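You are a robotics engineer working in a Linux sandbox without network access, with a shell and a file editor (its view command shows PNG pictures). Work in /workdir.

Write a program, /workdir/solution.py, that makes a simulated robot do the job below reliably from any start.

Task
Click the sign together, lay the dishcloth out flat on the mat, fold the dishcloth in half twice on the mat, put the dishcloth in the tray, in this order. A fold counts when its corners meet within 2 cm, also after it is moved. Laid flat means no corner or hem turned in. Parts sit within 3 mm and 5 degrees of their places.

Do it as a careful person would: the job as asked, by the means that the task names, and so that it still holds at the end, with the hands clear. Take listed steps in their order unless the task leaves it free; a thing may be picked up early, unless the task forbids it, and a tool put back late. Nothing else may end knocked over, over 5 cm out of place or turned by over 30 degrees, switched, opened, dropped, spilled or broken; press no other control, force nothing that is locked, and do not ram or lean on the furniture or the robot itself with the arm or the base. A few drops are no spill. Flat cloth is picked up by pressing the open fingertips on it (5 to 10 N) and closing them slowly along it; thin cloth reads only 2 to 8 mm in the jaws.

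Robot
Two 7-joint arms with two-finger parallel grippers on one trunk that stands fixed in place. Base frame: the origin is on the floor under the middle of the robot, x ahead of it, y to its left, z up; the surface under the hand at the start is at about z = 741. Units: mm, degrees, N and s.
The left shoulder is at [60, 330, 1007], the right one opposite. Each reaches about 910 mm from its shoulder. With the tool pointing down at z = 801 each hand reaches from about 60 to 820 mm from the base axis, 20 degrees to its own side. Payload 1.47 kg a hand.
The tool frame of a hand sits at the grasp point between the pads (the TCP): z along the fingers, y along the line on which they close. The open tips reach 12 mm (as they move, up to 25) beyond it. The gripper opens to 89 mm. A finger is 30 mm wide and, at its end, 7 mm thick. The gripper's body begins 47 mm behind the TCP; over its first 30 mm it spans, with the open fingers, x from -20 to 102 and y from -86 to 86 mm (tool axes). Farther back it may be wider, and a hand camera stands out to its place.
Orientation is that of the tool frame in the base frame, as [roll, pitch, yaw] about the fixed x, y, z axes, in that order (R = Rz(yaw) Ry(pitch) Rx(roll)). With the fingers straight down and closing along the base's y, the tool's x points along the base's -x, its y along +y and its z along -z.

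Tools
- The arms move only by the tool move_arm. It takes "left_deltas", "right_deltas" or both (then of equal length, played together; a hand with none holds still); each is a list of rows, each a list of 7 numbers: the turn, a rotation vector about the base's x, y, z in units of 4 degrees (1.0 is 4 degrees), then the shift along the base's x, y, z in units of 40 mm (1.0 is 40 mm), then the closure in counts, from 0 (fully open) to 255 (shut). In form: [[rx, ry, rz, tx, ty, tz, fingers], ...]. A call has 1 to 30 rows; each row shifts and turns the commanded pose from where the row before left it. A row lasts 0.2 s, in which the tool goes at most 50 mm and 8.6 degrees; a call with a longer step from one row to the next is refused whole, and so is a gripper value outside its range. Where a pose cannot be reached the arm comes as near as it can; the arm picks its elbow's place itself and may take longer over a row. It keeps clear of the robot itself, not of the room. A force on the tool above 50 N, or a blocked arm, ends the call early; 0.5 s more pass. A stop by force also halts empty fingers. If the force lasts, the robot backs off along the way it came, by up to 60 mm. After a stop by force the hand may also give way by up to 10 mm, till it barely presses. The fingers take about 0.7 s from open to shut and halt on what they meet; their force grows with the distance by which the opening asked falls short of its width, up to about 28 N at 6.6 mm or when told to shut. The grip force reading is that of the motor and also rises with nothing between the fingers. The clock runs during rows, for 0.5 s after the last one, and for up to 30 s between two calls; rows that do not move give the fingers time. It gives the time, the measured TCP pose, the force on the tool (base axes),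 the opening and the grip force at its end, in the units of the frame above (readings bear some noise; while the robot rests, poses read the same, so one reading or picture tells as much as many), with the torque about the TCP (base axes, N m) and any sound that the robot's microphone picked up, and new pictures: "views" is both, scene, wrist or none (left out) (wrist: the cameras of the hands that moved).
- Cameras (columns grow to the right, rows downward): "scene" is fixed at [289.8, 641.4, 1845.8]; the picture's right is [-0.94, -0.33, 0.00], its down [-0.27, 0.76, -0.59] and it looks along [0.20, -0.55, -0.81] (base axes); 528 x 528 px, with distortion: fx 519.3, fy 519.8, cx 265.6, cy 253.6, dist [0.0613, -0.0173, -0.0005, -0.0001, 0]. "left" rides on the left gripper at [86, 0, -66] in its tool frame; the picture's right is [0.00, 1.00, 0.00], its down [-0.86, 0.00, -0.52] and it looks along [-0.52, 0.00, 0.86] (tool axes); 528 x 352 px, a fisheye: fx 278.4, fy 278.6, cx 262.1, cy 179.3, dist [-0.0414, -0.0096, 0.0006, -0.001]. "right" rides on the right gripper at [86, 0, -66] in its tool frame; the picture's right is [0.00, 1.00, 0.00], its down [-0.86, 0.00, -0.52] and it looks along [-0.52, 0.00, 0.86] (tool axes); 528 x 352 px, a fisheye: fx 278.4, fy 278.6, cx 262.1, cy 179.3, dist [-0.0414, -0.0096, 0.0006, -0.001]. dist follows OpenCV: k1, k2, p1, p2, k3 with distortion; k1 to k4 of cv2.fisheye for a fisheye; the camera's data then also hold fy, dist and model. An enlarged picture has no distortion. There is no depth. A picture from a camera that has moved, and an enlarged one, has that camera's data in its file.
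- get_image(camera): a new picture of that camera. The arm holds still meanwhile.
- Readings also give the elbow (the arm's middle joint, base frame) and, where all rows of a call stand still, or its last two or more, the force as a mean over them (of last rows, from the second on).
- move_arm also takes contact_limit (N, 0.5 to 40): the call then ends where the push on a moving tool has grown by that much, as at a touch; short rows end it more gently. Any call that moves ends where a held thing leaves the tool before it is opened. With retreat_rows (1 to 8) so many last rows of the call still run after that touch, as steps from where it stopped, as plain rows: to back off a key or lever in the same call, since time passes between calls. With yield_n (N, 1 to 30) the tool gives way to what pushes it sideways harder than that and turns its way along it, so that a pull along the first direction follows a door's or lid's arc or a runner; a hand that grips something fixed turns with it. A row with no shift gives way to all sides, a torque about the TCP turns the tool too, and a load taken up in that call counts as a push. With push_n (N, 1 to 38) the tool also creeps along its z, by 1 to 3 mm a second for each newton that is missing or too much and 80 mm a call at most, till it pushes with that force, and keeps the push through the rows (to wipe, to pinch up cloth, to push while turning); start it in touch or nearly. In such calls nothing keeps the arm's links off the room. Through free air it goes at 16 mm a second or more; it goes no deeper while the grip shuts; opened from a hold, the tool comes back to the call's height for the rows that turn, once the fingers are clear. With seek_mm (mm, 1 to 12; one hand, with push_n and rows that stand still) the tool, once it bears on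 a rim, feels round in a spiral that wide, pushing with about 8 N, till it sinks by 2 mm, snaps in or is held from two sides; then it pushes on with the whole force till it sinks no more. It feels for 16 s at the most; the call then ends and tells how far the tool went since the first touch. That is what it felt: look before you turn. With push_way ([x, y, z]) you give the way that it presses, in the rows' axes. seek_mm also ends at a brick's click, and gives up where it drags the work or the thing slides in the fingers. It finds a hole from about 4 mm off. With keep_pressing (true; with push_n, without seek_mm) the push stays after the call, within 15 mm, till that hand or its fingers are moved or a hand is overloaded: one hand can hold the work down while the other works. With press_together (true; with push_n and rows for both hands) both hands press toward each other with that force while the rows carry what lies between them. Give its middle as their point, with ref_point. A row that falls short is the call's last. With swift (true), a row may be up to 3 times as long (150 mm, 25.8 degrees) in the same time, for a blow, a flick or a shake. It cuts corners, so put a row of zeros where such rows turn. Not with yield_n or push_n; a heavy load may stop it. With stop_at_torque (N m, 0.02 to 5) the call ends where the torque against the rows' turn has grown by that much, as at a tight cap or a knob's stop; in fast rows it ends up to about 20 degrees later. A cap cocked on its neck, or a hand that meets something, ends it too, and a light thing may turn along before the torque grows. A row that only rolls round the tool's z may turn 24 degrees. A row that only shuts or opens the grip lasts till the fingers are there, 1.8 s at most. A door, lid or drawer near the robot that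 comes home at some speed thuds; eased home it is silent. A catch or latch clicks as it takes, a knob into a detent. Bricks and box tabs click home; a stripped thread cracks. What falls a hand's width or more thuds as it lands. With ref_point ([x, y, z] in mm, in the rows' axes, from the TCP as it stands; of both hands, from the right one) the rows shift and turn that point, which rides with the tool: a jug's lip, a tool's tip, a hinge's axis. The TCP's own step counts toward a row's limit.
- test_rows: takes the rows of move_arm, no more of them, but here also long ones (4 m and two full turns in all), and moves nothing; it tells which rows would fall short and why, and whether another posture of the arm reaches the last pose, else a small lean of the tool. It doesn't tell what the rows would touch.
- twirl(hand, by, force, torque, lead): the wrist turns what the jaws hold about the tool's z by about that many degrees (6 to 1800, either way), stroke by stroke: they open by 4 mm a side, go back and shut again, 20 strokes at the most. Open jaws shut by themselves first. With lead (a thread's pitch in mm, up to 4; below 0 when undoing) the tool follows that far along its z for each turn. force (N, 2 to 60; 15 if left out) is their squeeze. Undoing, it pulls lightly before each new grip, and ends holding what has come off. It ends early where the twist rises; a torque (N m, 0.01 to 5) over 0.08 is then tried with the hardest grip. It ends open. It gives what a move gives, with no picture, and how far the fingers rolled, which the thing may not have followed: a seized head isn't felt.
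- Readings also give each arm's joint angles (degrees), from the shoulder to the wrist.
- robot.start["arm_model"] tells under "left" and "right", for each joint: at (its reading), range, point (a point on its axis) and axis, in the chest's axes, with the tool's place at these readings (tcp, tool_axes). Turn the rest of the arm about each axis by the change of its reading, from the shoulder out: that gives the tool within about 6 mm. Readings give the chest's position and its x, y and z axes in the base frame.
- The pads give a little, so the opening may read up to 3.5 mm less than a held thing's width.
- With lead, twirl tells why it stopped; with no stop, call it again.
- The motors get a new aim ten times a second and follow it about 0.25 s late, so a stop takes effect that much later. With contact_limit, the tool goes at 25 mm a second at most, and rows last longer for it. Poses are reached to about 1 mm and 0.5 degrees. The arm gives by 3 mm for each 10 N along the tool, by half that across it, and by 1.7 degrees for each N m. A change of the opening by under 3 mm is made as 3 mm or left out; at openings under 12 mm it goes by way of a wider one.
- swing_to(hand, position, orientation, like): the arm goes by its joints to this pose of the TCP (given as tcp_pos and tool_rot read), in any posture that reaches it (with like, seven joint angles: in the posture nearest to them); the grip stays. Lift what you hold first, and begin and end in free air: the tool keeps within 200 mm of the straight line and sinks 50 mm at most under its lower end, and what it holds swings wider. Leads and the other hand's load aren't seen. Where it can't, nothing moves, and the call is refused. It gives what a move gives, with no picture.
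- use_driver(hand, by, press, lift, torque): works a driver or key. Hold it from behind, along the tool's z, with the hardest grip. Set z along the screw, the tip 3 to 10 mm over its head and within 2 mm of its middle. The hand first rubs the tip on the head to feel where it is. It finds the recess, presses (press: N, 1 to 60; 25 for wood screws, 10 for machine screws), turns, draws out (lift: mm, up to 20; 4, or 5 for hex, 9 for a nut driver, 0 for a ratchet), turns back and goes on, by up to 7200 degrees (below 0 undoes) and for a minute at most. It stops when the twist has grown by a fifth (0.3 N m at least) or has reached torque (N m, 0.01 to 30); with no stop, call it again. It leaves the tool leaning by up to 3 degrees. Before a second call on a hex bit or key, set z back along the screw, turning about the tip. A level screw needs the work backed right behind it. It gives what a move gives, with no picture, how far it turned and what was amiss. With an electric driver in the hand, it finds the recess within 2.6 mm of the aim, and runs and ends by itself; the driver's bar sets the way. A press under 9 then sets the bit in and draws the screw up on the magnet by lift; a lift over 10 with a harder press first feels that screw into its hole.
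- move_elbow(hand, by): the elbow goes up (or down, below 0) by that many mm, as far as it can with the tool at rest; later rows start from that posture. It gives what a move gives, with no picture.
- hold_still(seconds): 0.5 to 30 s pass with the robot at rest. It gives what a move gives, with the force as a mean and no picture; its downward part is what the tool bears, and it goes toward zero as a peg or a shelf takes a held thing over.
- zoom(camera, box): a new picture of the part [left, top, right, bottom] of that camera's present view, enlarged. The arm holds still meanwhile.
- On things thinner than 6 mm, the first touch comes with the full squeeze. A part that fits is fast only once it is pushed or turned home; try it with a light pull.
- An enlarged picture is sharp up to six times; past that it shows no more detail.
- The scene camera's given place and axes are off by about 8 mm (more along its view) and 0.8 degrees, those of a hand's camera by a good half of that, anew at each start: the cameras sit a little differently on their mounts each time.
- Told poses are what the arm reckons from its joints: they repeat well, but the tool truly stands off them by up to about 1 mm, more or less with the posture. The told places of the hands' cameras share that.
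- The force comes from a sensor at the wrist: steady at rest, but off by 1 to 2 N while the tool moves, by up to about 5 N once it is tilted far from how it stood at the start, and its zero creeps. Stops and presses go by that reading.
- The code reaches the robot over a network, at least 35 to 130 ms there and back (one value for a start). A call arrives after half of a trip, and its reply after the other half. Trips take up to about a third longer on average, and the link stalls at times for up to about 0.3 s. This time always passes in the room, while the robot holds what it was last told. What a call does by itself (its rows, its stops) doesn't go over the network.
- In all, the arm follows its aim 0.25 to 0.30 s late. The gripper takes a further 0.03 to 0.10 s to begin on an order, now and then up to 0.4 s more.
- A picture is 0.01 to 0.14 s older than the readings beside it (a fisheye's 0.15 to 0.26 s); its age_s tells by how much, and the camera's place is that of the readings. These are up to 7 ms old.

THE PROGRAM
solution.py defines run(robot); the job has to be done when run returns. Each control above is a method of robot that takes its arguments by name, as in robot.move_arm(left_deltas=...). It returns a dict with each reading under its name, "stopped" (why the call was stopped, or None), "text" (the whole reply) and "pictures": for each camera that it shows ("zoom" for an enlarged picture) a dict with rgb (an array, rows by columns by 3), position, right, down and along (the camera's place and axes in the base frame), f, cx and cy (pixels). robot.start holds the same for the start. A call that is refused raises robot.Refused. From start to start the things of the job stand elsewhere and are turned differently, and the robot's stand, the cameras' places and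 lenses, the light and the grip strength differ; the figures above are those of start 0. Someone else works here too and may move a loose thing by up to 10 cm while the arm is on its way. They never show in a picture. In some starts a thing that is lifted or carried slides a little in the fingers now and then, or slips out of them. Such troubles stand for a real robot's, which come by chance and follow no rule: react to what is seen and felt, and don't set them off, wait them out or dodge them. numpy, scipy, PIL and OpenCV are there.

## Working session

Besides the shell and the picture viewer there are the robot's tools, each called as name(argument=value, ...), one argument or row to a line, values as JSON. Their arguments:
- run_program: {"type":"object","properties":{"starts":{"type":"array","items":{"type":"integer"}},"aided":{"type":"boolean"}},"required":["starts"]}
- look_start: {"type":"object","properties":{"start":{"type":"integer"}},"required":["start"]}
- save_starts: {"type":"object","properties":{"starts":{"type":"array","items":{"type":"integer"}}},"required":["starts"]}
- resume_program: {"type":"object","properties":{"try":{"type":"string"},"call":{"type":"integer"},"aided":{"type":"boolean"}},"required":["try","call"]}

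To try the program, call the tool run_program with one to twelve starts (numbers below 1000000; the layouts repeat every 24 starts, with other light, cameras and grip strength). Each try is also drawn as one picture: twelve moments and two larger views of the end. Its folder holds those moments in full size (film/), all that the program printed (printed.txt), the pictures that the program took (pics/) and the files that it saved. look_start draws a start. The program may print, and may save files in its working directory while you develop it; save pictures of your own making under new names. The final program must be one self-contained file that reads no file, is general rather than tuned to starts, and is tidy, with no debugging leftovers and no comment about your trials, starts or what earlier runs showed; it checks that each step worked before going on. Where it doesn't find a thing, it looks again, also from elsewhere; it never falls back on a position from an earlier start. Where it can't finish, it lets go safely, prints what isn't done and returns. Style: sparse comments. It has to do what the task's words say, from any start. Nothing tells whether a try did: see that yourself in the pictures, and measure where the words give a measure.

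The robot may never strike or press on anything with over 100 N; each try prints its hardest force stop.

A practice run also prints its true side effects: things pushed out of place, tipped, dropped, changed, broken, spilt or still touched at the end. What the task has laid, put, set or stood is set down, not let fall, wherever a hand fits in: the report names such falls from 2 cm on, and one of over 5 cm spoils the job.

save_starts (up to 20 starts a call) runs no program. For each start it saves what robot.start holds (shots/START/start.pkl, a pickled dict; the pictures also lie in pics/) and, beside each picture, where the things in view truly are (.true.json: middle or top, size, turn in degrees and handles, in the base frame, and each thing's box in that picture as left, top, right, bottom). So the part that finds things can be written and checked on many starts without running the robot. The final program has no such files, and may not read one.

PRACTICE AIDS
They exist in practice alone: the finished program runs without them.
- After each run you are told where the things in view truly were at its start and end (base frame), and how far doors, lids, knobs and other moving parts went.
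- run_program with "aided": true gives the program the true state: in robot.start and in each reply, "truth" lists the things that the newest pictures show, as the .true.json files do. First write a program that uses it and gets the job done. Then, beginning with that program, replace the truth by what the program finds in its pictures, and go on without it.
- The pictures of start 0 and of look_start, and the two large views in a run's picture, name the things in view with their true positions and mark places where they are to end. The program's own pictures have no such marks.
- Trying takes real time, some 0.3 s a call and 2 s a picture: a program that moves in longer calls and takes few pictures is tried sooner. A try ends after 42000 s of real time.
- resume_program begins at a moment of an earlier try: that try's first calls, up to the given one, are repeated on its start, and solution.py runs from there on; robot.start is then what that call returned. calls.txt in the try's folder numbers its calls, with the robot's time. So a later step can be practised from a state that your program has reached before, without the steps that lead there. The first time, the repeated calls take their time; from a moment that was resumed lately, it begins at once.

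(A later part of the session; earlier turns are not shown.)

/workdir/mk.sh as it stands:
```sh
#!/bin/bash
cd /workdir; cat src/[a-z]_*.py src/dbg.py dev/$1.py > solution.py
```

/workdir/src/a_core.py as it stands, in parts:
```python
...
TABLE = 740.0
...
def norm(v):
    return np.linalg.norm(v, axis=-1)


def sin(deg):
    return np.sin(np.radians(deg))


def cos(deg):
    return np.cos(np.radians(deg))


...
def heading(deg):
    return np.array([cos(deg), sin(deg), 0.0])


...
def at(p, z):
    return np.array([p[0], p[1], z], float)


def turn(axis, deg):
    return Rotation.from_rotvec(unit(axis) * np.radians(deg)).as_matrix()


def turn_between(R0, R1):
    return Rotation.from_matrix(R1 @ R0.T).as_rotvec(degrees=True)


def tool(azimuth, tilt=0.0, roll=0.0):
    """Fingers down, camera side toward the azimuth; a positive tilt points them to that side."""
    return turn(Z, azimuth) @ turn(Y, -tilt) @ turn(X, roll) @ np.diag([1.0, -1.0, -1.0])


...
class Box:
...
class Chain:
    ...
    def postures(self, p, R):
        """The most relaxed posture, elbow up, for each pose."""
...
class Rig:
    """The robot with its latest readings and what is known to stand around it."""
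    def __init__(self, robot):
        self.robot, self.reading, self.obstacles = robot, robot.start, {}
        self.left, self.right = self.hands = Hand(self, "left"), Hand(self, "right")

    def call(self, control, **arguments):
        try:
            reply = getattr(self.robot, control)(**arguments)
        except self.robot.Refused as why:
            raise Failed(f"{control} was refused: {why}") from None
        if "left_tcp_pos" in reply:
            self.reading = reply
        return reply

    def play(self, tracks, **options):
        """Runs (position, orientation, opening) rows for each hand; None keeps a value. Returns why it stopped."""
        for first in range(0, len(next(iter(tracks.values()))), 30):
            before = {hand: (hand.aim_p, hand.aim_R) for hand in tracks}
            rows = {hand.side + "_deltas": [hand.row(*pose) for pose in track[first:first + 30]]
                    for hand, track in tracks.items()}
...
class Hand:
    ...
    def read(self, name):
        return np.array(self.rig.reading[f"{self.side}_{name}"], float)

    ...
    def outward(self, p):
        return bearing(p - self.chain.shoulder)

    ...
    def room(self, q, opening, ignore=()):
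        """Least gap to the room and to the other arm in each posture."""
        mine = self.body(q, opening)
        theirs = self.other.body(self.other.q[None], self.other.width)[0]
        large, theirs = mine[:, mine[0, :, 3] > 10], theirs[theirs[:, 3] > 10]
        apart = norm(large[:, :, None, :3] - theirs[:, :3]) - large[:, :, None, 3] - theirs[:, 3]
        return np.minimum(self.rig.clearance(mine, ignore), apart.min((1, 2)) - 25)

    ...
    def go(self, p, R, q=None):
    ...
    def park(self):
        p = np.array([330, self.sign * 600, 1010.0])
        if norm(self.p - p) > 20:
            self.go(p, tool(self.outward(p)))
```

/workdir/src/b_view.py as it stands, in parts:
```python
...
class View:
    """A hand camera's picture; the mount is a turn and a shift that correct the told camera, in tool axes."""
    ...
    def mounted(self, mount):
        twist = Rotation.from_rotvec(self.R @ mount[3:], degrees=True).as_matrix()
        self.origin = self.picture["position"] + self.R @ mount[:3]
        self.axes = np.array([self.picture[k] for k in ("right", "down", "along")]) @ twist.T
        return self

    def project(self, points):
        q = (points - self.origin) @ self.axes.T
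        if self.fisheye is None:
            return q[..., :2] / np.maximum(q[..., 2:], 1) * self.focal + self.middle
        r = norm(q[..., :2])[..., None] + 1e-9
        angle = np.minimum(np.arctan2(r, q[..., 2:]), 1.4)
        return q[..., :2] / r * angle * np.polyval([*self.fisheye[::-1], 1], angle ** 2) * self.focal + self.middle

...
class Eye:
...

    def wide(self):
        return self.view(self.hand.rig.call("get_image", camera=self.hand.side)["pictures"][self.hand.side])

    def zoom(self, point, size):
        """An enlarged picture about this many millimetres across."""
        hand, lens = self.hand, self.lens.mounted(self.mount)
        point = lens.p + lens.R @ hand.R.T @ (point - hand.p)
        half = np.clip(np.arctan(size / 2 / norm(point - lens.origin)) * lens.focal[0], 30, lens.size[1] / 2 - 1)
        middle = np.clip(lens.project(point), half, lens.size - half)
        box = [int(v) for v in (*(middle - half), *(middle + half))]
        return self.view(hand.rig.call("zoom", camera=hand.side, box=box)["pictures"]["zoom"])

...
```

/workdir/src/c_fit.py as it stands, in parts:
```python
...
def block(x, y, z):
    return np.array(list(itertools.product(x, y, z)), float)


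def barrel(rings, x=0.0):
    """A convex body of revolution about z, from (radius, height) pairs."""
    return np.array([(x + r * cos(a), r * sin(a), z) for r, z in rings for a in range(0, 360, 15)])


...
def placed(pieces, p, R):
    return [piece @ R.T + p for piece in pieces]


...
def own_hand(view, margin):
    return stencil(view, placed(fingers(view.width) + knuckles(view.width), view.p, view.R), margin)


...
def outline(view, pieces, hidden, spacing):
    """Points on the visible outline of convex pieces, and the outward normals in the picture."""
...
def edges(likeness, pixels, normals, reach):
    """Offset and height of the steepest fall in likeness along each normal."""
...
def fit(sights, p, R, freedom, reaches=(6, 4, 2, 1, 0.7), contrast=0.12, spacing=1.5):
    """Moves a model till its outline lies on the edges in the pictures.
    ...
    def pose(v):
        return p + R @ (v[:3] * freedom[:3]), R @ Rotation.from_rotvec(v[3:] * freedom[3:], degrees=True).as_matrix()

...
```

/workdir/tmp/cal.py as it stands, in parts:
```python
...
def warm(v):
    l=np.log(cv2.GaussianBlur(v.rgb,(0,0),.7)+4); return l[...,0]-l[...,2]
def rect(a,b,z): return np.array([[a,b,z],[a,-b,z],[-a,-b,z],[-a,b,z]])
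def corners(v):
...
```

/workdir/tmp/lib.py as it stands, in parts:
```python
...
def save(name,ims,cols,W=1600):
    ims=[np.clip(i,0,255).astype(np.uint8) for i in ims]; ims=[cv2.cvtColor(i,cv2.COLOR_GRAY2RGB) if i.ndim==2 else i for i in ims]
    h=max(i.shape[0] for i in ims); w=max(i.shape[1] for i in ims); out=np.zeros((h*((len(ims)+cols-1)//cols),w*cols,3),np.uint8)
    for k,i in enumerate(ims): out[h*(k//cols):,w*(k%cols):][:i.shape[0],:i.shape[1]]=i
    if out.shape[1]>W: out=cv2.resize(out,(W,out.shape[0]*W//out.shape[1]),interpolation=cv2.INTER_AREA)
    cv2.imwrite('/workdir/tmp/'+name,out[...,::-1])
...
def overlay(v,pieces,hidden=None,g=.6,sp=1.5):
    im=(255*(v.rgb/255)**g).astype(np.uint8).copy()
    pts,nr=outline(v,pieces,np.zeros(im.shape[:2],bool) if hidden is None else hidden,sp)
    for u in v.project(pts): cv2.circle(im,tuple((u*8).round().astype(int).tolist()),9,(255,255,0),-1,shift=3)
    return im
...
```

```bash
cd /workdir; cat > tmp/t.py <<'E'
exec(open('/workdir/tmp/lib.py').read())
for n in (79,103,127,151):
    o=pickle.load(open(f'runs/047_start{n}/out.pkl','rb')); V={k:View(*v) for k,v in o.items()}
    for side in ('left','right'):
        vs=[v for k,v in V.items() if k[0]==side]
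        pl=np.array([v.R.T@(v.origin-v.p) for v in vs]); rr=np.array([Rotation.from_matrix(v.R.T@v.axes.T@np.array([[0,1,0],[-cos(31),0,-sin(31)],[-sin(31),0,cos(31)]])).as_rotvec(degrees=True) for v in vs])
        print(n,side,pl.mean(0),pl.std(0),rr.mean(0).round(3),rr.std(0).round(3))
E
python3 tmp/t.py; head -40 runs/047_start79/calls.txt | cut -c1-150
cat > dev/e37.py <<'E'
def run(robot):
    rig=Rig(robot); L,Rr=rig.hands; out={}; rng=np.random.default_rng(1)
    def keep(k,v): out[k]=(v.picture,v.p,v.R,v.width)
    Rr.park(); M=np.array([390,-50,741.]); F=at(M+[225,100,0],760)
    rig.obstacles={'leaflet':[Box(F+[190,20,130],np.eye(3),(200,460,270))],'parts':[Box(F+[0,0,10],np.eye(3),(220,900,80))]}
    for h in (L,Rr):
        k=0; az=h.outward(F)
        for a in (-100,-60,-30,0,30,60,100):
            for tilt,dist,pitch in ((20,190,0),(45,240,15),(70,200,8),(31,330,0)):
                if dist>300 and a not in (-60,0,60): continue
                R=tool(az+a,tilt); p=h.eye.pose(F,R,dist,pitch); (q,),(s,)=h.chain.postures(p,R)
                if s>8 or h.room(q[None],89)[0]<8: continue
                try: h.go(p,R,q)
                except Failed as e: print(e); continue
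                p0=h.p; keep((h.side,'foot0',a,tilt),h.eye.zoom(F,150)); p1=h.p
                rig.call('hold_still',seconds=1.0); keep((h.side,'foot',a,tilt),h.eye.zoom(F,150)); print(p0-p,p1-p,h.p-p)
                out[h.side,'q',a,tilt]=h.q
        h.park()
    pickle.dump(out,open('out.pkl','wb'))
E
./mk.sh e37
```

```text
79 left [ 85.73   0.14 -65.62] [0.43 0.51 0.38] [ 0.04 -0.11 -0.04] [0.04 0.05 0.04]
79 right [ 86.41   0.36 -66.02] [0.41 0.28 0.26] [ 0.03 -0.14 -0.04] [0.06 0.06 0.04]
103 left [ 85.94  -0.38 -65.49] [0.3  0.2  0.23] [ 0.1  -0.11 -0.03] [0.05 0.06 0.05]
103 right [ 86.06   0.04 -66.33] [0.17 0.25 0.26] [ 0.07 -0.09 -0.02] [0.04 0.04 0.04]
127 left [ 85.94   0.42 -65.33] [0.4  0.28 0.35] [ 0.06 -0.18 -0.01] [0.04 0.06 0.04]
127 right [ 86.66   0.14 -65.95] [0.37 0.5  0.23] [ 0.07 -0.14 -0.01] [0.04 0.05 0.05]
151 left [ 85.74   0.28 -65.55] [0.36 0.31 0.27] [-0.07 -0.17  0.04] [0.06 0.04 0.05]
151 right [ 86.65   0.25 -65.9 ] [0.32 0.21 0.29] [-0.07 -0.17  0.05] [0.06 0.05 0.04]
1 3.6 s swing_to
2 7.4 s swing_to
3 7.5 s zoom
4 7.6 s zoom
5 9.5 s move_arm
6 9.6 s zoom
7 11.2 s move_arm
8 11.3 s zoom
9 13.0 s move_arm
10 13.1 s zoom
11 14.9 s move_arm
12 18.3 s swing_to
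13 18.4 s zoom
14 18.5 s zoom
15 20.4 s move_arm
16 20.5 s zoom
17 22.3 s move_arm
18 22.4 s zoom
19 24.3 s move_arm
20 24.4 s zoom
21 26.2 s move_arm
22 27.7 s swing_to
23 31.0 s swing_to
24 34.2 s swing_to
25 35.5 s swing_to
26 35.6 s zoom
27 37.9 s swing_to
28 38.0 s zoom
29 39.3 s swing_to
30 41.6 s swing_to
31 43.0 s swing_to
32 43.1 s zoom
33 44.4 s swing_to
34 47.6 s swing_to
35 48.7 s swing_to
36 48.8 s zoom
37 50.7 s swing_to
38 53.3 s swing_to
39 54.5 s swing_to
40 54.6 s zoom
```

run_program(
  starts=[79],
  aided=true,
)

```text
start 79: the program ran to its end; ended at 145 s after 125 calls; force stops 0; side effects: none; picture: runs/048_start79/film.png
truly, at the start (base frame, mm): card frame middle [712.0, -244.0, 768.0], turned 175.0 degrees; offer card middle [581.0, 219.0, 778.0], turned -60.0 degrees; header clip middle [592.0, 334.0, 755.0], turned -137.0 degrees; sign post middle [651.0, -147.0, 749.0], turned -98.0 degrees; sign post middle [597.0, -94.0, 749.0], turned 95.0 degrees; dishcloth middle [361.0, 337.0, 739.0], its own corners [[212.0, 542.0, 741.0], [173.0, 276.0, 679.0], [502.0, 141.0, 742.0], [592.0, 407.0, 741.0]], 100% lying open; mat top [390.0, -50.0, 741.0], turned -90.0 degrees; show tray top [499.0, -434.0, 744.0], turned -95.0 degrees; card block middle [579.0, 218.0, 750.0], turned -60.0 degrees; sign foot middle [615.0, 50.0, 752.0], turned -90.0 degrees; leaflet middle [812.0, 90.0, 873.0], turned -90.0 degrees
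truly, at the end (base frame, mm): card frame middle [712.0, -244.0, 768.0], turned 175.0 degrees; offer card middle [581.0, 219.0, 778.0], turned -60.0 degrees; header clip middle [592.0, 334.0, 755.0], turned -137.0 degrees; sign post middle [651.0, -147.0, 749.0], turned -98.0 degrees; sign post middle [597.0, -94.0, 749.0], turned 95.0 degrees; dishcloth middle [361.0, 337.0, 739.0], its own corners [[212.0, 542.0, 741.0], [173.0, 276.0, 679.0], [502.0, 141.0, 742.0], [592.0, 407.0, 741.0]], 100% lying open; mat top [390.0, -50.0, 741.0], turned -90.0 degrees; show tray top [499.0, -434.0, 744.0], turned -95.0 degrees; tray middle [499.0, -434.0, 771.0], turned -95.0 degrees
[0.66 0.03 0.28] [0.66 0.03 0.28] [0.26 0.13 0.18]
[-0.3  -0.3   0.07] [-0.3  -0.3   0.07] [-0.    0.1   0.07]
[ 0.2  -0.02 -0.52] [ 0.2  -0.02 -0.52] [-0.   -0.22 -0.32]
[ 0.14  0.24 -1.23] [ 0.14  0.24 -1.23] [-0.16  0.54 -0.93]
[ 0.48 -0.57 -0.92] [ 0.48 -0.57 -0.92] [ 0.48 -0.47 -0.42]
[-0.23 -0.57 -0.52] [-0.23 -0.57 -0.52] [-0.13 -0.57 -0.42]
[-0.34  0.04 -0.53] [-0.34  0.04 -0.53] [-0.24  0.34 -0.53]
[-0.33  0.06 -1.02] [-0.33  0.06 -1.02] [ 0.07  0.06 -0.62]
[-0.5  -0.1  -0.93] [-0.5  -0.1  -0.93] [-0.4  -0.   -0.93]
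[-0.08 -0.    0.28] [-0.08 -0.    0.28] [-0.08 -0.1   0.28]
[-0.35 -0.51  0.38] [-0.35 -0.51  0.38] [-0.15 -0.41  0.38]
[-0.44 -0.66  0.97] [-0.44 -0.66  0.97] [-0.34 -0.66  0.07]
[ 0.14 -0.17  1.06] [ 0.14 -0.17  1.06] [ 0.24 -0.27  1.16]
[ 0.64 -0.16 -0.04] [ 0.64 -0.16 -0.04] [ 0.54 -0.06 -0.04]
[0.76 0.15 0.31] [0.76 0.15 0.31] [ 0.66 -0.35  0.01]
[ 0.6   0.32 -0.11] [ 0.6   0.32 -0.11] [ 0.8  -0.18  0.19]
[-0.29  0.58 -0.14] [-0.29  0.58 -0.14] [ 0.01  0.08 -0.14]
[0.52 0.02 0.21] [0.52 0.02 0.21] [0.42 0.22 0.41]
[ 0.16  0.04 -0.64] [ 0.16  0.04 -0.64] [ 0.26 -0.06 -0.24]
[-0.66 -0.03  0.31] [-0.66 -0.03  0.31] [-0.66 -0.03  0.31]
[ 0.06 -0.2   0.59] [ 0.06 -0.2   0.59] [-0.14 -0.2   0.59]
[0.56 0.04 0.36] [0.56 0.04 0.36] [-0.24 -0.06  0.46]
[ 0.25 -0.04 -0.29] [ 0.25 -0.04 -0.29] [ 0.25 -0.04 -0.19]
```

```bash
cd /workdir; cat > tmp/t.py <<'E'
exec(open('/workdir/tmp/cal.py').read().split('cams=[]')[0])
o=pickle.load(open(f'runs/048_start79/out.pkl','rb')); V={k:View(*v) for k,v in o.items() if k[1]!='q'}
for side in ('left','right'):
  for kind in ('foot0','foot'):
    vs=[v for k,v in V.items() if k[0]==side and k[1]==kind]
    pl=np.array([v.R.T@(v.origin-v.p) for v in vs]); rr=np.array([Rotation.from_matrix(v.R.T@v.axes.T@np.array([[0,1,0],[-cos(31),0,-sin(31)],[-sin(31),0,cos(31)]])).as_rotvec(degrees=True) for v in vs])
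    print(side,kind,pl.mean(0),pl.std(0),rr.mean(0).round(3),rr.std(0).round(3))
    fs=[(k,v,*corners(v)) for k,v in V.items() if k[0]==side and k[1]==kind]; fs=[f[:3] for f in fs if f[3]>.7]
    def res(x,raw=False):
            out=[]
            for k,v,pg in fs:
                v.mounted(x[:6]); P=F+[x[6],x[7],0]+rect(27+x[9],54.5+x[9],11+x[8])
                out.append((v.project(P)-pg)*(norm(P-v.origin)/v.focal[0])[:,None])
            out=np.array(out)
            if raw: return out
            m=out.mean(1,keepdims=True)
            return np.r_[np.ravel(m)/.4,np.ravel(out-m)/.15,x[:3]/5,x[3:6]/.5,x[6:9]/2,x[9]]
    x=least_squares(res,np.zeros(10),loss='soft_l1').x; r=res(x,True)
    print(x,'rms',r.mean(1).std(0).round(2),'diff',(r-r.mean(1,keepdims=True)).std().round(2))
    print([(k[2:],m.round(1).tolist()) for (k,_,_),m in zip(fs,r.mean(1))])
E
python3 tmp/t.py
```

```text
left foot0 [ 85.88   0.03 -65.51] [0.24 0.35 0.41] [ 0.05 -0.13 -0.06] [0.07 0.05 0.06]
[ 2.88 -1.64  5.64 -0.62 -0.11 -0.11  0.63 -0.37 -0.6   0.28] rms [0.42 0.93] diff 0.2
[((-60, 45), [0.6, 1.2]), ((-30, 20), [-0.9, 1.0]), ((-30, 45), [-0.1, -0.5]), ((0, 20), [0.1, -1.3]), ((0, 45), [-0.0, -0.2]), ((0, 31), [-0.3, -0.2]), ((30, 20), [0.3, 0.2]), ((30, 45), [0.5, -2.2]), ((60, 20), [-0.3, 0.0]), ((60, 45), [0.3, 0.3]), ((60, 31), [-0.5, 1.1]), ((100, 20), [-0.1, -0.2])]
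left foot [ 85.85   0.04 -65.62] [0.2  0.3  0.29] [ 0.03 -0.12 -0.05] [0.05 0.02 0.03]
[ 2.63 -0.92  5.29 -0.47 -0.1  -0.05  0.26 -0.33 -0.23  0.29] rms [0.1  0.16] diff 0.1
[((-60, 45), [0.1, 0.0]), ((-30, 20), [-0.0, 0.0]), ((-30, 45), [0.1, -0.1]), ((0, 20), [0.0, 0.1]), ((0, 45), [0.0, 0.3]), ((0, 31), [0.1, -0.2]), ((30, 20), [-0.1, -0.1]), ((30, 45), [0.1, -0.1]), ((60, 20), [-0.2, 0.1]), ((60, 45), [0.1, 0.0]), ((60, 31), [-0.1, -0.3]), ((100, 20), [-0.1, 0.0])]
right foot0 [ 86.47   0.32 -66.15] [0.44 0.29 0.26] [ 0.04 -0.12 -0.05] [0.06 0.03 0.03]
[-3.14  2.86  6.9   0.19 -0.38 -0.36 -0.27 -0.15 -0.11  0.23] rms [0.69 0.89] diff 0.21
[((-100, 20), [0.1, -0.2]), ((-60, 20), [0.2, 0.4]), ((-60, 45), [-1.7, -2.7]), ((-60, 31), [0.3, 0.8]), ((-30, 20), [0.1, -0.4]), ((-30, 45), [0.0, -0.2]), ((0, 20), [-1.4, 0.1]), ((0, 45), [0.0, 0.0]), ((0, 31), [-0.6, -0.3]), ((30, 20), [0.0, 0.1]), ((30, 45), [0.5, 0.7])]
right foot [ 86.43   0.2  -66.17] [0.18 0.1  0.16] [ 0.04 -0.1  -0.06] [0.04 0.03 0.03]
[-2.51  2.79  6.63  0.19 -0.5  -0.35 -0.26 -0.15  0.37  0.21] rms [0.22 0.3 ] diff 0.09
[((-100, 20), [0.2, 0.1]), ((-60, 20), [0.3, 0.3]), ((-60, 45), [0.0, -0.1]), ((-60, 31), [0.3, -0.5]), ((-30, 20), [-0.1, -0.1]), ((-30, 45), [-0.3, 0.0]), ((0, 20), [-0.3, -0.0]), ((0, 45), [0.2, -0.2]), ((0, 31), [-0.4, -0.5]), ((30, 20), [-0.1, 0.1]), ((30, 45), [-0.1, 0.6])]
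```

```bash
cd /workdir; cat > tmp/t.py <<'E'
exec(open('/workdir/tmp/cal.py').read().split('cams=[]')[0])
o=pickle.load(open(f'runs/048_start79/out.pkl','rb')); V={k:View(*v) for k,v in o.items() if k[1]!='q'}
top=rect(27.25,54.75,11); rng=np.random.default_rng(0)
def c2(v):
    p,R,s=fit([(v,warm(v),own_hand(v,25),[top])],F,np.eye(3),[8,8,8,2,2,2],(12,8,5,3,2,1,.6,.4),.12,2)
    return v.project(top@R.T+p),s
for side in ('left','right'):
    fs=[(k,v,*c2(v)) for k,v in V.items() if k[0]==side and k[1]=='foot']; print([round(f[3],2) for f in fs]); fs=[f[:3] for f in fs if f[3]>.7]
    def solve(fs):
        def res(x,raw=False):
            P=F+x[6:9]+top@turn(Z,x[9]).T
            out=np.array([(v.mounted(x[:6]).project(P)-pg)*(norm(P-v.origin)/v.focal[0])[:,None] for k,v,pg in fs])
            if raw: return out
            return np.r_[np.ravel(out)/.4,x[:3]/4,x[3:6]/.4,x[8]/.5]
        x=least_squares(res,np.zeros(10)).x; return x,res(x,True)
    x0,r=solve(fs); print(side,x0,r.std().round(2))
    for n in (3,4,5,6):
        E=[]
        for _ in range(20):
            x,r=solve([fs[i] for i in rng.choice(len(fs),n,replace=False)]); d=x-x0
            E.append(np.r_[d[:3]+np.cross(np.radians(d[3:6]),[-86,0,110]),d[3:6]])
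        print(n,np.sqrt(np.mean(np.square(E),0)))
E
python3 tmp/t.py
```

```text
[np.float64(0.95), np.float64(0.9), np.float64(0.95), np.float64(0.82), np.float64(0.97), np.float64(0.89), np.float64(0.94), np.float64(0.96), np.float64(0.75), np.float64(0.98), np.float64(0.88), np.float64(0.96)]
left [ 2.27 -1.01  5.16 -0.51  0.   -0.    0.32 -0.35 -0.07 -0.06] 0.13
3 [0.21 0.5  0.27 0.25 0.07 0.14]
4 [0.11 0.28 0.18 0.16 0.04 0.12]
5 [0.13 0.21 0.19 0.11 0.06 0.1 ]
6 [0.14 0.15 0.16 0.08 0.05 0.06]
[np.float64(0.85), np.float64(0.76), np.float64(0.96), np.float64(0.82), np.float64(0.88), np.float64(0.93), np.float64(0.7), np.float64(0.98), np.float64(0.82), np.float64(0.87), np.float64(0.99)]
right [-3.18  2.95  5.96  0.24 -0.27 -0.35 -0.2  -0.06  0.58  0.02] 0.25
3 [0.46 0.67 0.39 0.24 0.15 0.22]
4 [0.41 0.61 0.34 0.18 0.12 0.18]
5 [0.26 0.4  0.19 0.17 0.14 0.17]
6 [0.27 0.17 0.21 0.09 0.1  0.13]
```

```bash
cd /workdir; python3 - <<'E'
import re
s=open('src/a_core.py').read()
s=s.replace('''        self.robot, self.reading, self.obstacles = robot, robot.start, {}
''','''        self.robot, self.reading, self.obstacles, self.settled = robot, robot.start, {}, False
''')
s=s.replace('''        if "left_tcp_pos" in reply:
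            self.reading = reply
        return reply
''','''        if "left_tcp_pos" in reply:
            self.reading, self.settled = reply, control == "hold_still"
        return reply

    def settle(self):
        """Pictures lag behind the readings, so they only count once the arms have come to rest."""
        if not self.settled:
            self.call("hold_still", seconds=0.8)
''')
open('src/a_core.py','w').write(s)
s=open('src/b_view.py').read()
s=s.replace('''    def wide(self):
''','''    def wide(self):
        self.hand.rig.settle()
''')
s=s.replace('''        hand, lens = self.hand, self.lens.mounted(self.mount)
''','''        hand, lens = self.hand, self.lens.mounted(self.mount)
        hand.rig.settle()
''')
s+='''
    def vantages(self, point, azimuths, tilts, distances, pitch=12.0):
        """Reachable, clear poses (p, R, q, strain) from which the point is seen."""
        hand = self.hand
        poses = [(self.pose(point, tool(azimuth, tilt), distance, pitch), tool(azimuth, tilt))
                 for azimuth in azimuths for tilt in tilts for distance in distances]
        q, strain = hand.chain.postures(*map(np.array, zip(*poses)))
        clear = hand.room(q, hand.width) > 12
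        return [(*pose, q[i], strain[i]) for i, pose in enumerate(poses) if clear[i] and strain[i] < 9]
'''
open('src/b_view.py','w').write(s)
E
cat > src/d_calib.py <<'E'


# ---------------------------------------------------------------- calibration

FOOT_TOP = block((-54.75, 54.75), (-27.25, 27.25), (11,))


def logs(view, blur=0.7):
    return np.log(cv2.GaussianBlur(view.rgb, (0, 0), blur) + 4)


def warmth(view):
    red, _, blue = np.moveaxis(logs(view), 2, 0)
    return red - blue


def calibrate(hand, p, R):
    """Finds how the camera sits on the hand from views of the foot's top. Returns the foot's pose, or None."""
    eye = hand.eye
    spots = eye.vantages(p, hand.outward(p) + np.arange(-90, 91, 30), (15, 35, 55), (215, 260))
    chosen = sorted(spots, key=lambda spot: spot[3])[:1]
    for _ in range(min(6, len(spots) - 1)):
        chosen.append(max(spots, key=lambda spot: min(norm(turn_between(spot[1], other[1])) for other in chosen) - spot[3]))
    seen = []
    for spot in sorted(chosen, key=lambda spot: spot[2][6]):
        hand.go(*spot[:3])
        view = eye.zoom(p, 165)
        p1, R1, support = fit([(view, warmth(view), own_hand(view, 25), [FOOT_TOP])], p, R,
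                              (8, 8, 8, 2, 2, 3), (16, 12, 8, 5, 3, 2, 1, 0.6, 0.4), spacing=2)
        if support > 0.6:
            seen.append((view, view.project(FOOT_TOP @ R1.T + p1)))

    def misses(v):
        top = FOOT_TOP @ (turn(Z, v[9]) @ R).T + at(p, TABLE) + v[6:9]
        return np.ravel([(view.mounted(v[:6]).project(top) - corners) * norm(p - view.origin) / view.focal[0]
                         for view, corners in seen])

    if len(seen) < 4:
        return None
    v = least_squares(lambda v: np.r_[misses(v) / 0.4, v[:3] / 4, v[3:6] / 0.4, v[8] / 0.5], np.zeros(10), loss="soft_l1").x
    if misses(v).std() > 0.8:
        return None
    eye.mount = v[:6]
    return at(p + v[6:9], TABLE), turn(Z, v[9]) @ R
E
cat > dev/e38.py <<'E'
def run(robot):
    rig=Rig(robot); L,Rr=rig.hands; out={}
    def keep(k,v): out[k]=(v.picture,v.p,v.R,v.width,v.mount0)
    Rr.park(); M=np.array([390,-50,741.]); F=at(M+[225,100,0],740)
    rig.obstacles={'leaflet':[Box(F+[190,20,130],np.eye(3),(200,460,270))],'parts':[Box(F+[0,0,20],np.eye(3),(220,900,90))]}
    things={'left':[('card',[581,219,778.]),('clip',[592,334,755.])],'right':[('frame',[712,-244,768.]),('post',[597,-94,749.])]}
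    for h in (L,Rr):
        print(calibrate(h,F+[3,-4,0],turn(Z,-88)),h.eye.mount.round(2).tolist())
        for name,C in things[h.side]:
            C=np.array(C); spots=h.eye.vantages(C,np.arange(-180,180,30),(10,40,65,85),(190,260),5)
            chosen=sorted(spots,key=lambda s:s[3])[:1]
            for _ in range({'frame':9,'post':2}.get(name,4)): chosen.append(max(spots,key=lambda s:min(norm(turn_between(s[1],o[1])) for o in chosen)-s[3]))
            for k,s in enumerate(sorted(chosen,key=lambda s:s[2][6])):
                try: h.go(*s[:3])
                except Failed as e: print(e); continue
                v=h.eye.zoom(C,125 if name!='post' else 90); v.mount0=h.eye.mount; keep((name,k),v)
        h.park()
    pickle.dump(out,open('out.pkl','wb'))
E
./mk.sh e38
```

```text
(no output)
```

run_program(
  starts=[79],
  aided=true,
)

```text
start 79: the program ran to its end; ended at 248 s after 164 calls; force stops 0; side effects: none; picture: runs/049_start79/film.png
truly, at the start (base frame, mm): card frame middle [712.0, -244.0, 768.0], turned 175.0 degrees; offer card middle [581.0, 219.0, 778.0], turned -60.0 degrees; header clip middle [592.0, 334.0, 755.0], turned -137.0 degrees; sign post middle [651.0, -147.0, 749.0], turned -98.0 degrees; sign post middle [597.0, -94.0, 749.0], turned 95.0 degrees; dishcloth middle [361.0, 337.0, 739.0], its own corners [[212.0, 542.0, 741.0], [173.0, 276.0, 679.0], [502.0, 141.0, 742.0], [592.0, 407.0, 741.0]], 100% lying open; mat top [390.0, -50.0, 741.0], turned -90.0 degrees; show tray top [499.0, -434.0, 744.0], turned -95.0 degrees; card block middle [579.0, 218.0, 750.0], turned -60.0 degrees; sign foot middle [615.0, 50.0, 752.0], turned -90.0 degrees; leaflet middle [812.0, 90.0, 873.0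], turned -90.0 degrees
truly, at the end (base frame, mm): card frame middle [712.0, -244.0, 768.0], turned 175.0 degrees; offer card middle [581.0, 219.0, 778.0], turned -60.0 degrees; header clip middle [592.0, 334.0, 755.0], turned -137.0 degrees; sign post middle [651.0, -147.0, 749.0], turned -98.0 degrees; sign post middle [597.0, -94.0, 749.0], turned 95.0 degrees; dishcloth middle [361.0, 337.0, 739.0], its own corners [[212.0, 542.0, 741.0], [173.0, 276.0, 679.0], [502.0, 141.0, 742.0], [592.0, 407.0, 741.0]], 100% lying open; mat top [390.0, -50.0, 741.0], turned -90.0 degrees; show tray top [499.0, -434.0, 744.0], turned -95.0 degrees; tray middle [499.0, -434.0, 771.0], turned -95.0 degrees
(array([615.33,  49.78, 740.  ]), array([[ 0.,  1.,  0.],
       [-1.,  0.,  0.],
       [ 0.,  0.,  1.]])) [3.15, 0.07, 4.53, -0.17, -0.09, -0.14]
swing_to was refused: it found no way there; nothing moved
(array([614.74,  49.95, 740.  ]), array([[-0.,  1.,  0.],
       [-1., -0.,  0.],
       [ 0.,  0.,  1.]])) [-3.08, 3.04, 5.8, 0.17, -0.3, -0.09]
```

```bash
cd /workdir; cat > tmp/t.py <<'E'
exec(open('/workdir/tmp/lib.py').read())
o=pickle.load(open(f'runs/049_start79/out.pkl','rb')); V={k:View(*v) for k,v in o.items()}
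def crop(v,g=.55): return 255*(v.rgb/255)**g
save('a.png',[crop(v,.5)[40:490,40:490] for k,v in V.items() if k[0]=='frame'],5,2000)
save('b.png',[crop(v,.8) for k,v in V.items() if k[0] in('card','clip','post')],6,1800)
E
rm -f tmp/a.png; python3 tmp/t.py
```

```text
(no output)
```

View /workdir/tmp/a.png

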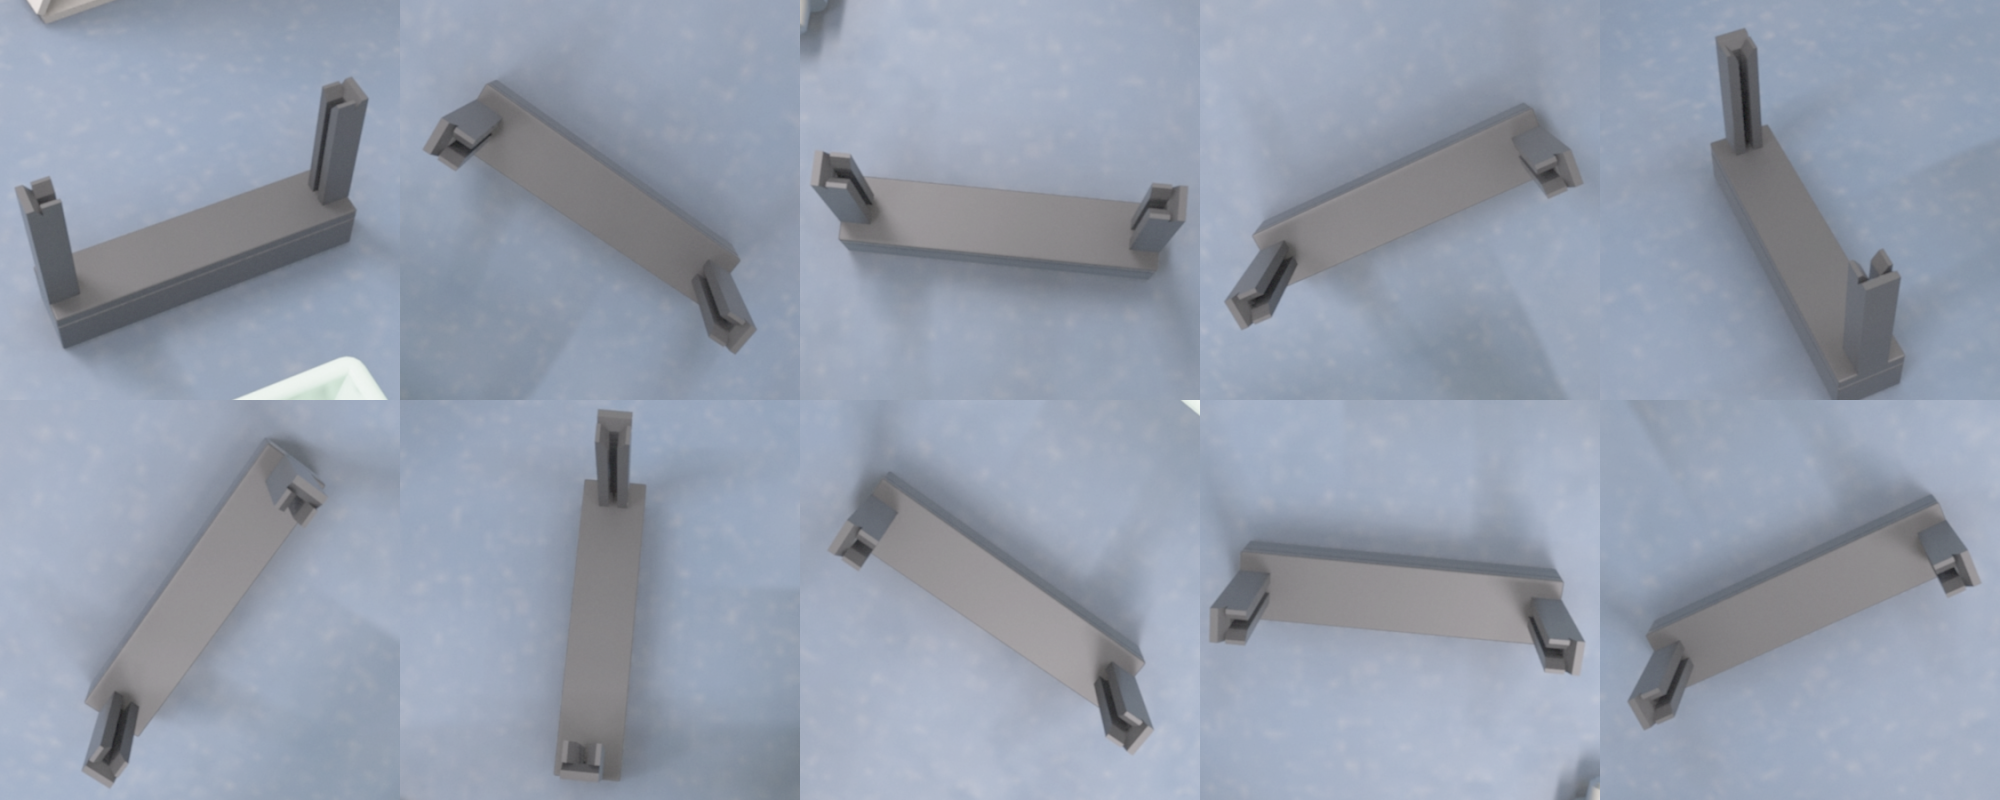

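View /workdir/tmp/b.png

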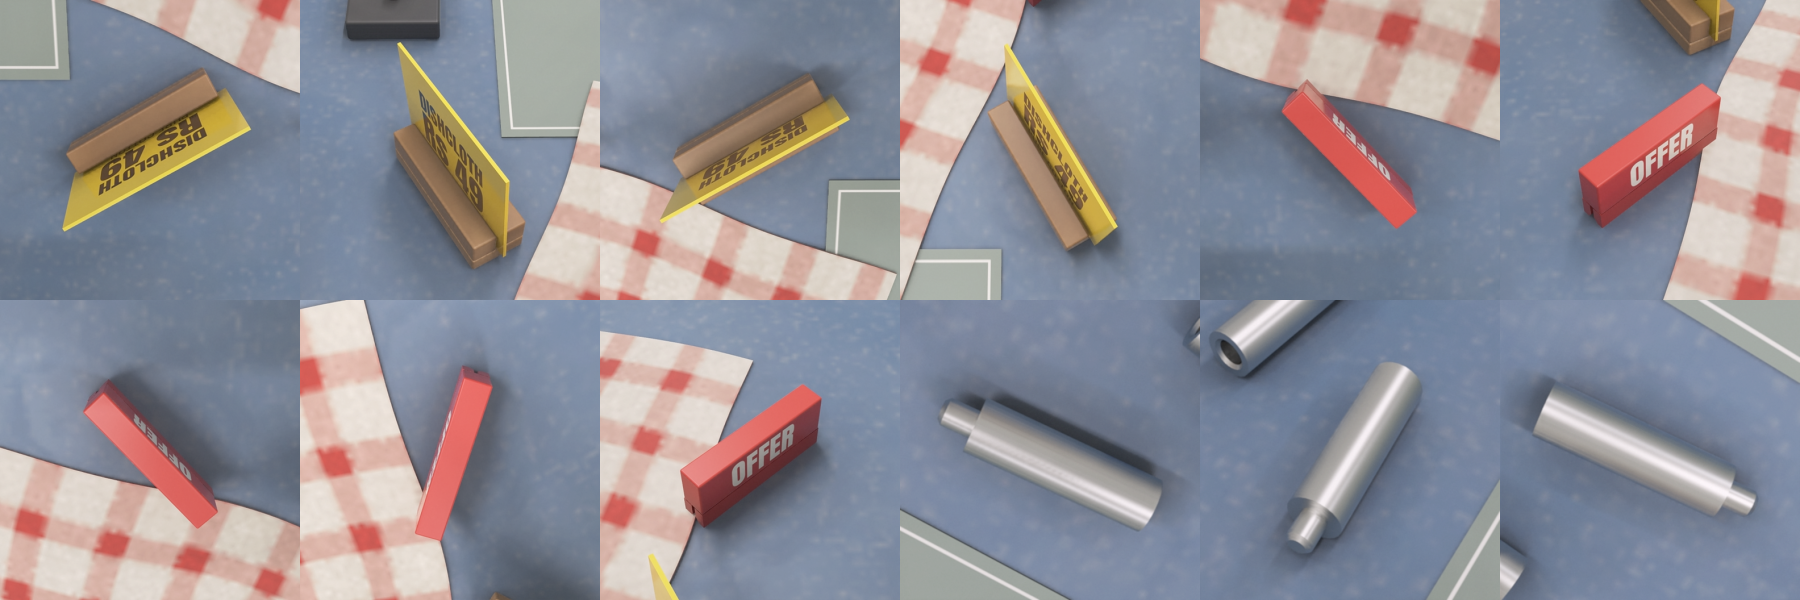

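```bash
cd /workdir; cat > tmp/dims.py <<'E'
exec(open('/workdir/tmp/lib.py').read())
o=pickle.load(open(f'runs/049_start79/out.pkl','rb')); V={k:View(*v) for k,v in o.items()}
def dimfit(views,like,make,g,p,R,names):
    g=np.array(g,float); L=[like(v) for v in views]; x=np.r_[g,np.zeros(6)]; n=len(g)
    pose=lambda x:(p+x[n:n+3],R@Rotation.from_rotvec(x[n+3:],degrees=True).as_matrix())
    for reach in (3,2,1.2,.8,.5,.4):
        obs=[]; loc=make(x[:n]); p1,R1=pose(x)
        for v,l in zip(views,L):
            for_pts,nr=outline(v,placed(loc,p1,R1),own_hand(v,10),1.5); Q=(for_pts-p1)@R1
            W=[]
            for q in Q:
                best=None
                for k,b in enumerate(loc):
                    A=b[:,None];D=b[None]-A;t=np.clip(((q-A)*D).sum(-1)/np.maximum((D*D).sum(-1),1e-9),0,1);d=norm(A+t[...,None]*D-q);i,j=np.unravel_index(d.argmin(),d.shape)
                    if best is None or d[i,j]<best[0]: best=(d[i,j],k,i,j,t[i,j])
                W.append(best[1:])
            sc=v.focal[0]/norm(for_pts-v.origin); off,ht=edges(l,v.project(for_pts),nr,max(2,reach*sc.mean())); ok=ht>.07
            obs.append((v,[w for w,k in zip(W,ok) if k],(v.project(for_pts)+nr*off[:,None])[ok],(nr/sc[:,None])[ok]))
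        def res(x):
            loc=make(x[:n]); p1,R1=pose(x)
            return np.concatenate([((v.project(np.array([loc[k][i]*(1-t)+loc[k][j]*t for k,i,j,t in W])@R1.T+p1)-tg)*nr).sum(1) for v,W,tg,nr in obs]+[(x[:n]-g)*.1,x[n:]*[.1,.1,3,.1,.1,.1]])
        x=least_squares(res,x,loss='cauchy',f_scale=reach*.3,max_nfev=6).x
    print(dict(zip(names.split(),x[:n].round(2).tolist())),x[n:],'med',np.median(abs(res(x))).round(2))
    return [overlay(v,placed(make(x[:n]),*pose(x)))[40:490,40:490] for v in views]
vs=lambda n:[v for k,v in V.items() if k[0]==n]
ims=dimfit(vs('frame'),lambda v:-logs(v)[...,2],lambda g:[block((-g[0],g[0]),(-g[1],g[1]),(0,g[2]))]+[block((s*g[3],s*g[4]),(-g[5],g[5]),(g[2],g[6])) for s in(1,-1)],[47,10,15,38,47,5,56],np.array([712,-244,740.]),turn(Z,175),'L W h a b w H')[:5:2]
ims+=dimfit(vs('clip'),lambda v:logs(v)[...,0]-logs(v)[...,1],lambda g:[block((-g[0],g[0]),(-g[1],g[1]),(0,g[2]))],[35,6,30],np.array([592,334,740.]),turn(Z,-137),'L W h')[1:2]
ims+=dimfit(vs('card'),lambda v:logs(v)[...,1]-logs(v)[...,2],lambda g:[block((-g[0],g[0]),(-g[1],g[1]),(-15,g[2]))],[42,1,30],np.array([581,219,778.]),turn(Z,-60)@turn(X,-4),'L W h')[1:3]
ims+=dimfit(vs('post'),warmth,lambda g:[barrel([(g[0],0),(g[0],g[1])]),barrel([(g[2],g[1]),(g[2],g[3]-1.5),(g[2]-1.2,g[3])])],[9,60,4,71],np.array([597,-94,749.])-heading(95)*35.5,turn(Z,95)@turn(Y,90),'r L rp H')[:2]
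save('a.png',ims,4,1600)
E
rm -f tmp/a.png; python3 tmp/dims.py
```

```text
{'L': 46.56, 'W': 9.68, 'h': 17.85, 'a': 38.06, 'b': 46.87, 'w': 4.39, 'H': 56.28} [ 0.18  0.18 -1.   -0.07 -0.1  -0.03] med 0.16
{'L': 34.75, 'W': 5.85, 'h': 30.21} [-0.29  0.04 -1.3  -0.09  0.07 -0.06] med 0.11
{'L': 42.14, 'W': 0.58, 'h': 38.58} [-0.49 -0.74 -8.49  0.07 -0.17  0.43] med 0.12
{'r': 7.57, 'L': 60.21, 'rp': 4.07, 'H': 69.56} [-0.89 -0.19  2.9   0.53  0.35 -1.73] med 0.09
```

View /workdir/tmp/a.png

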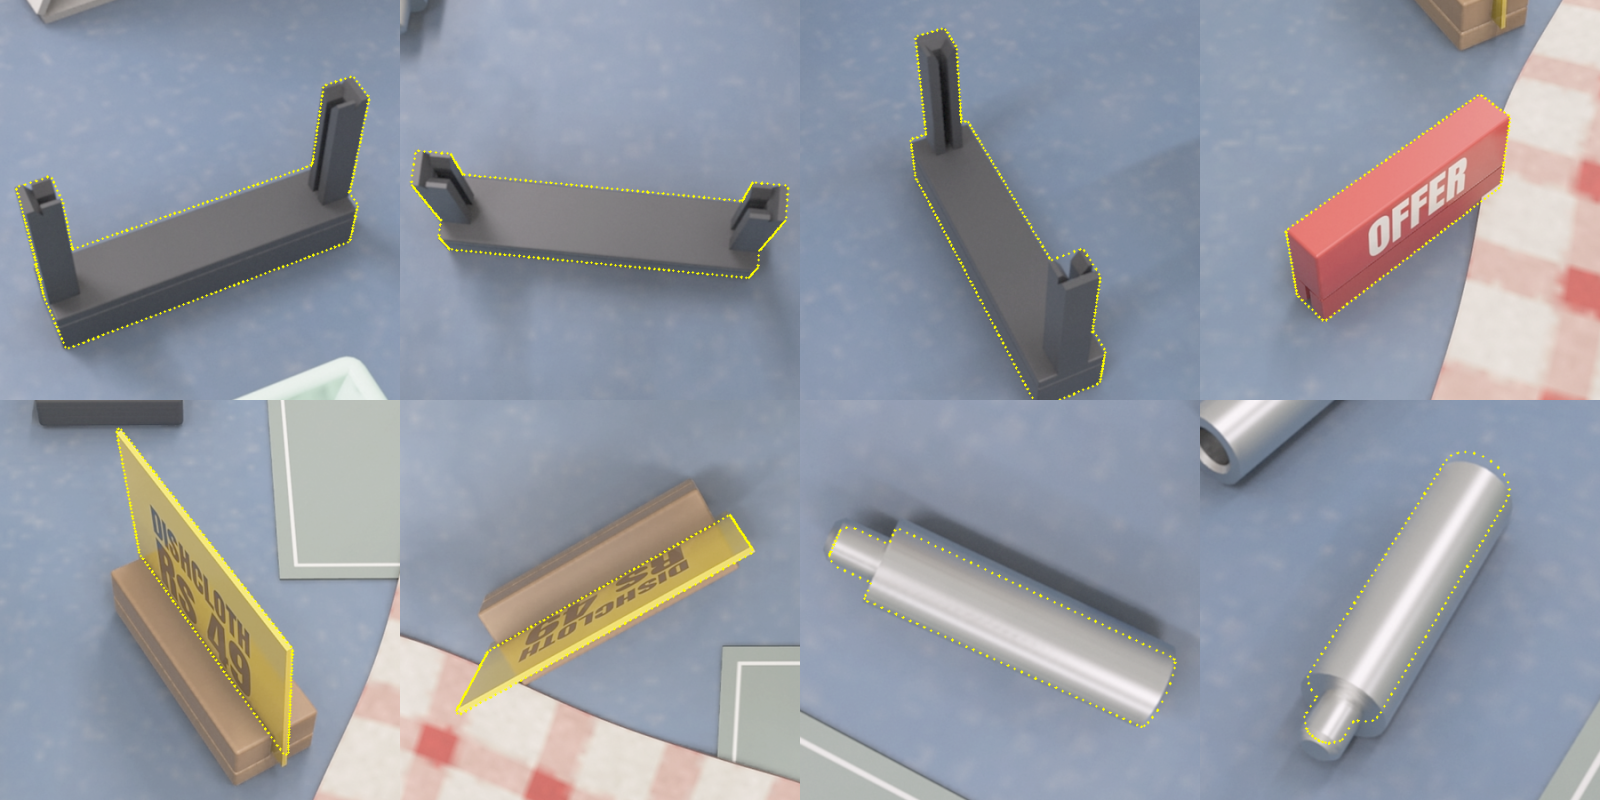

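```bash
cd /workdir; ls runs/042_start7/pics | grep -v json | tr '\n' ' '; ls runs/043*/pics | grep -v json| tr '\n' ' '; python3 - <<'E'
exec(open('/workdir/tmp/lib.py').read())
fs=[f for f in sorted(glob.glob('runs/042_start7/pics/*zoom*.png'))]+sorted(glob.glob('runs/043*/pics/*zoom*.png'))
print(fs)
save('a.png',[255*(cv2.imread(f)[...,::-1]/255)**.7 for f in fs][:8],4,1600)
E
```

```text
000_left.png 000_right.png 000_scene.png 006_zoom.png 008_zoom.png 011_zoom.png 016_zoom.png 019_zoom.png 020_zoom.png 024_zoom.png 028_zoom.png 034_zoom.png 038_zoom.png 053_zoom.png 065_zoom.png ['runs/042_start7/pics/006_zoom.png', 'runs/042_start7/pics/008_zoom.png', 'runs/042_start7/pics/011_zoom.png', 'runs/042_start7/pics/016_zoom.png', 'runs/042_start7/pics/019_zoom.png', 'runs/042_start7/pics/020_zoom.png', 'runs/042_start7/pics/024_zoom.png', 'runs/042_start7/pics/028_zoom.png', 'runs/042_start7/pics/034_zoom.png', 'runs/042_start7/pics/038_zoom.png', 'runs/043_start7/pics/053_zoom.png', 'runs/043_start7/pics/065_zoom.png']
```

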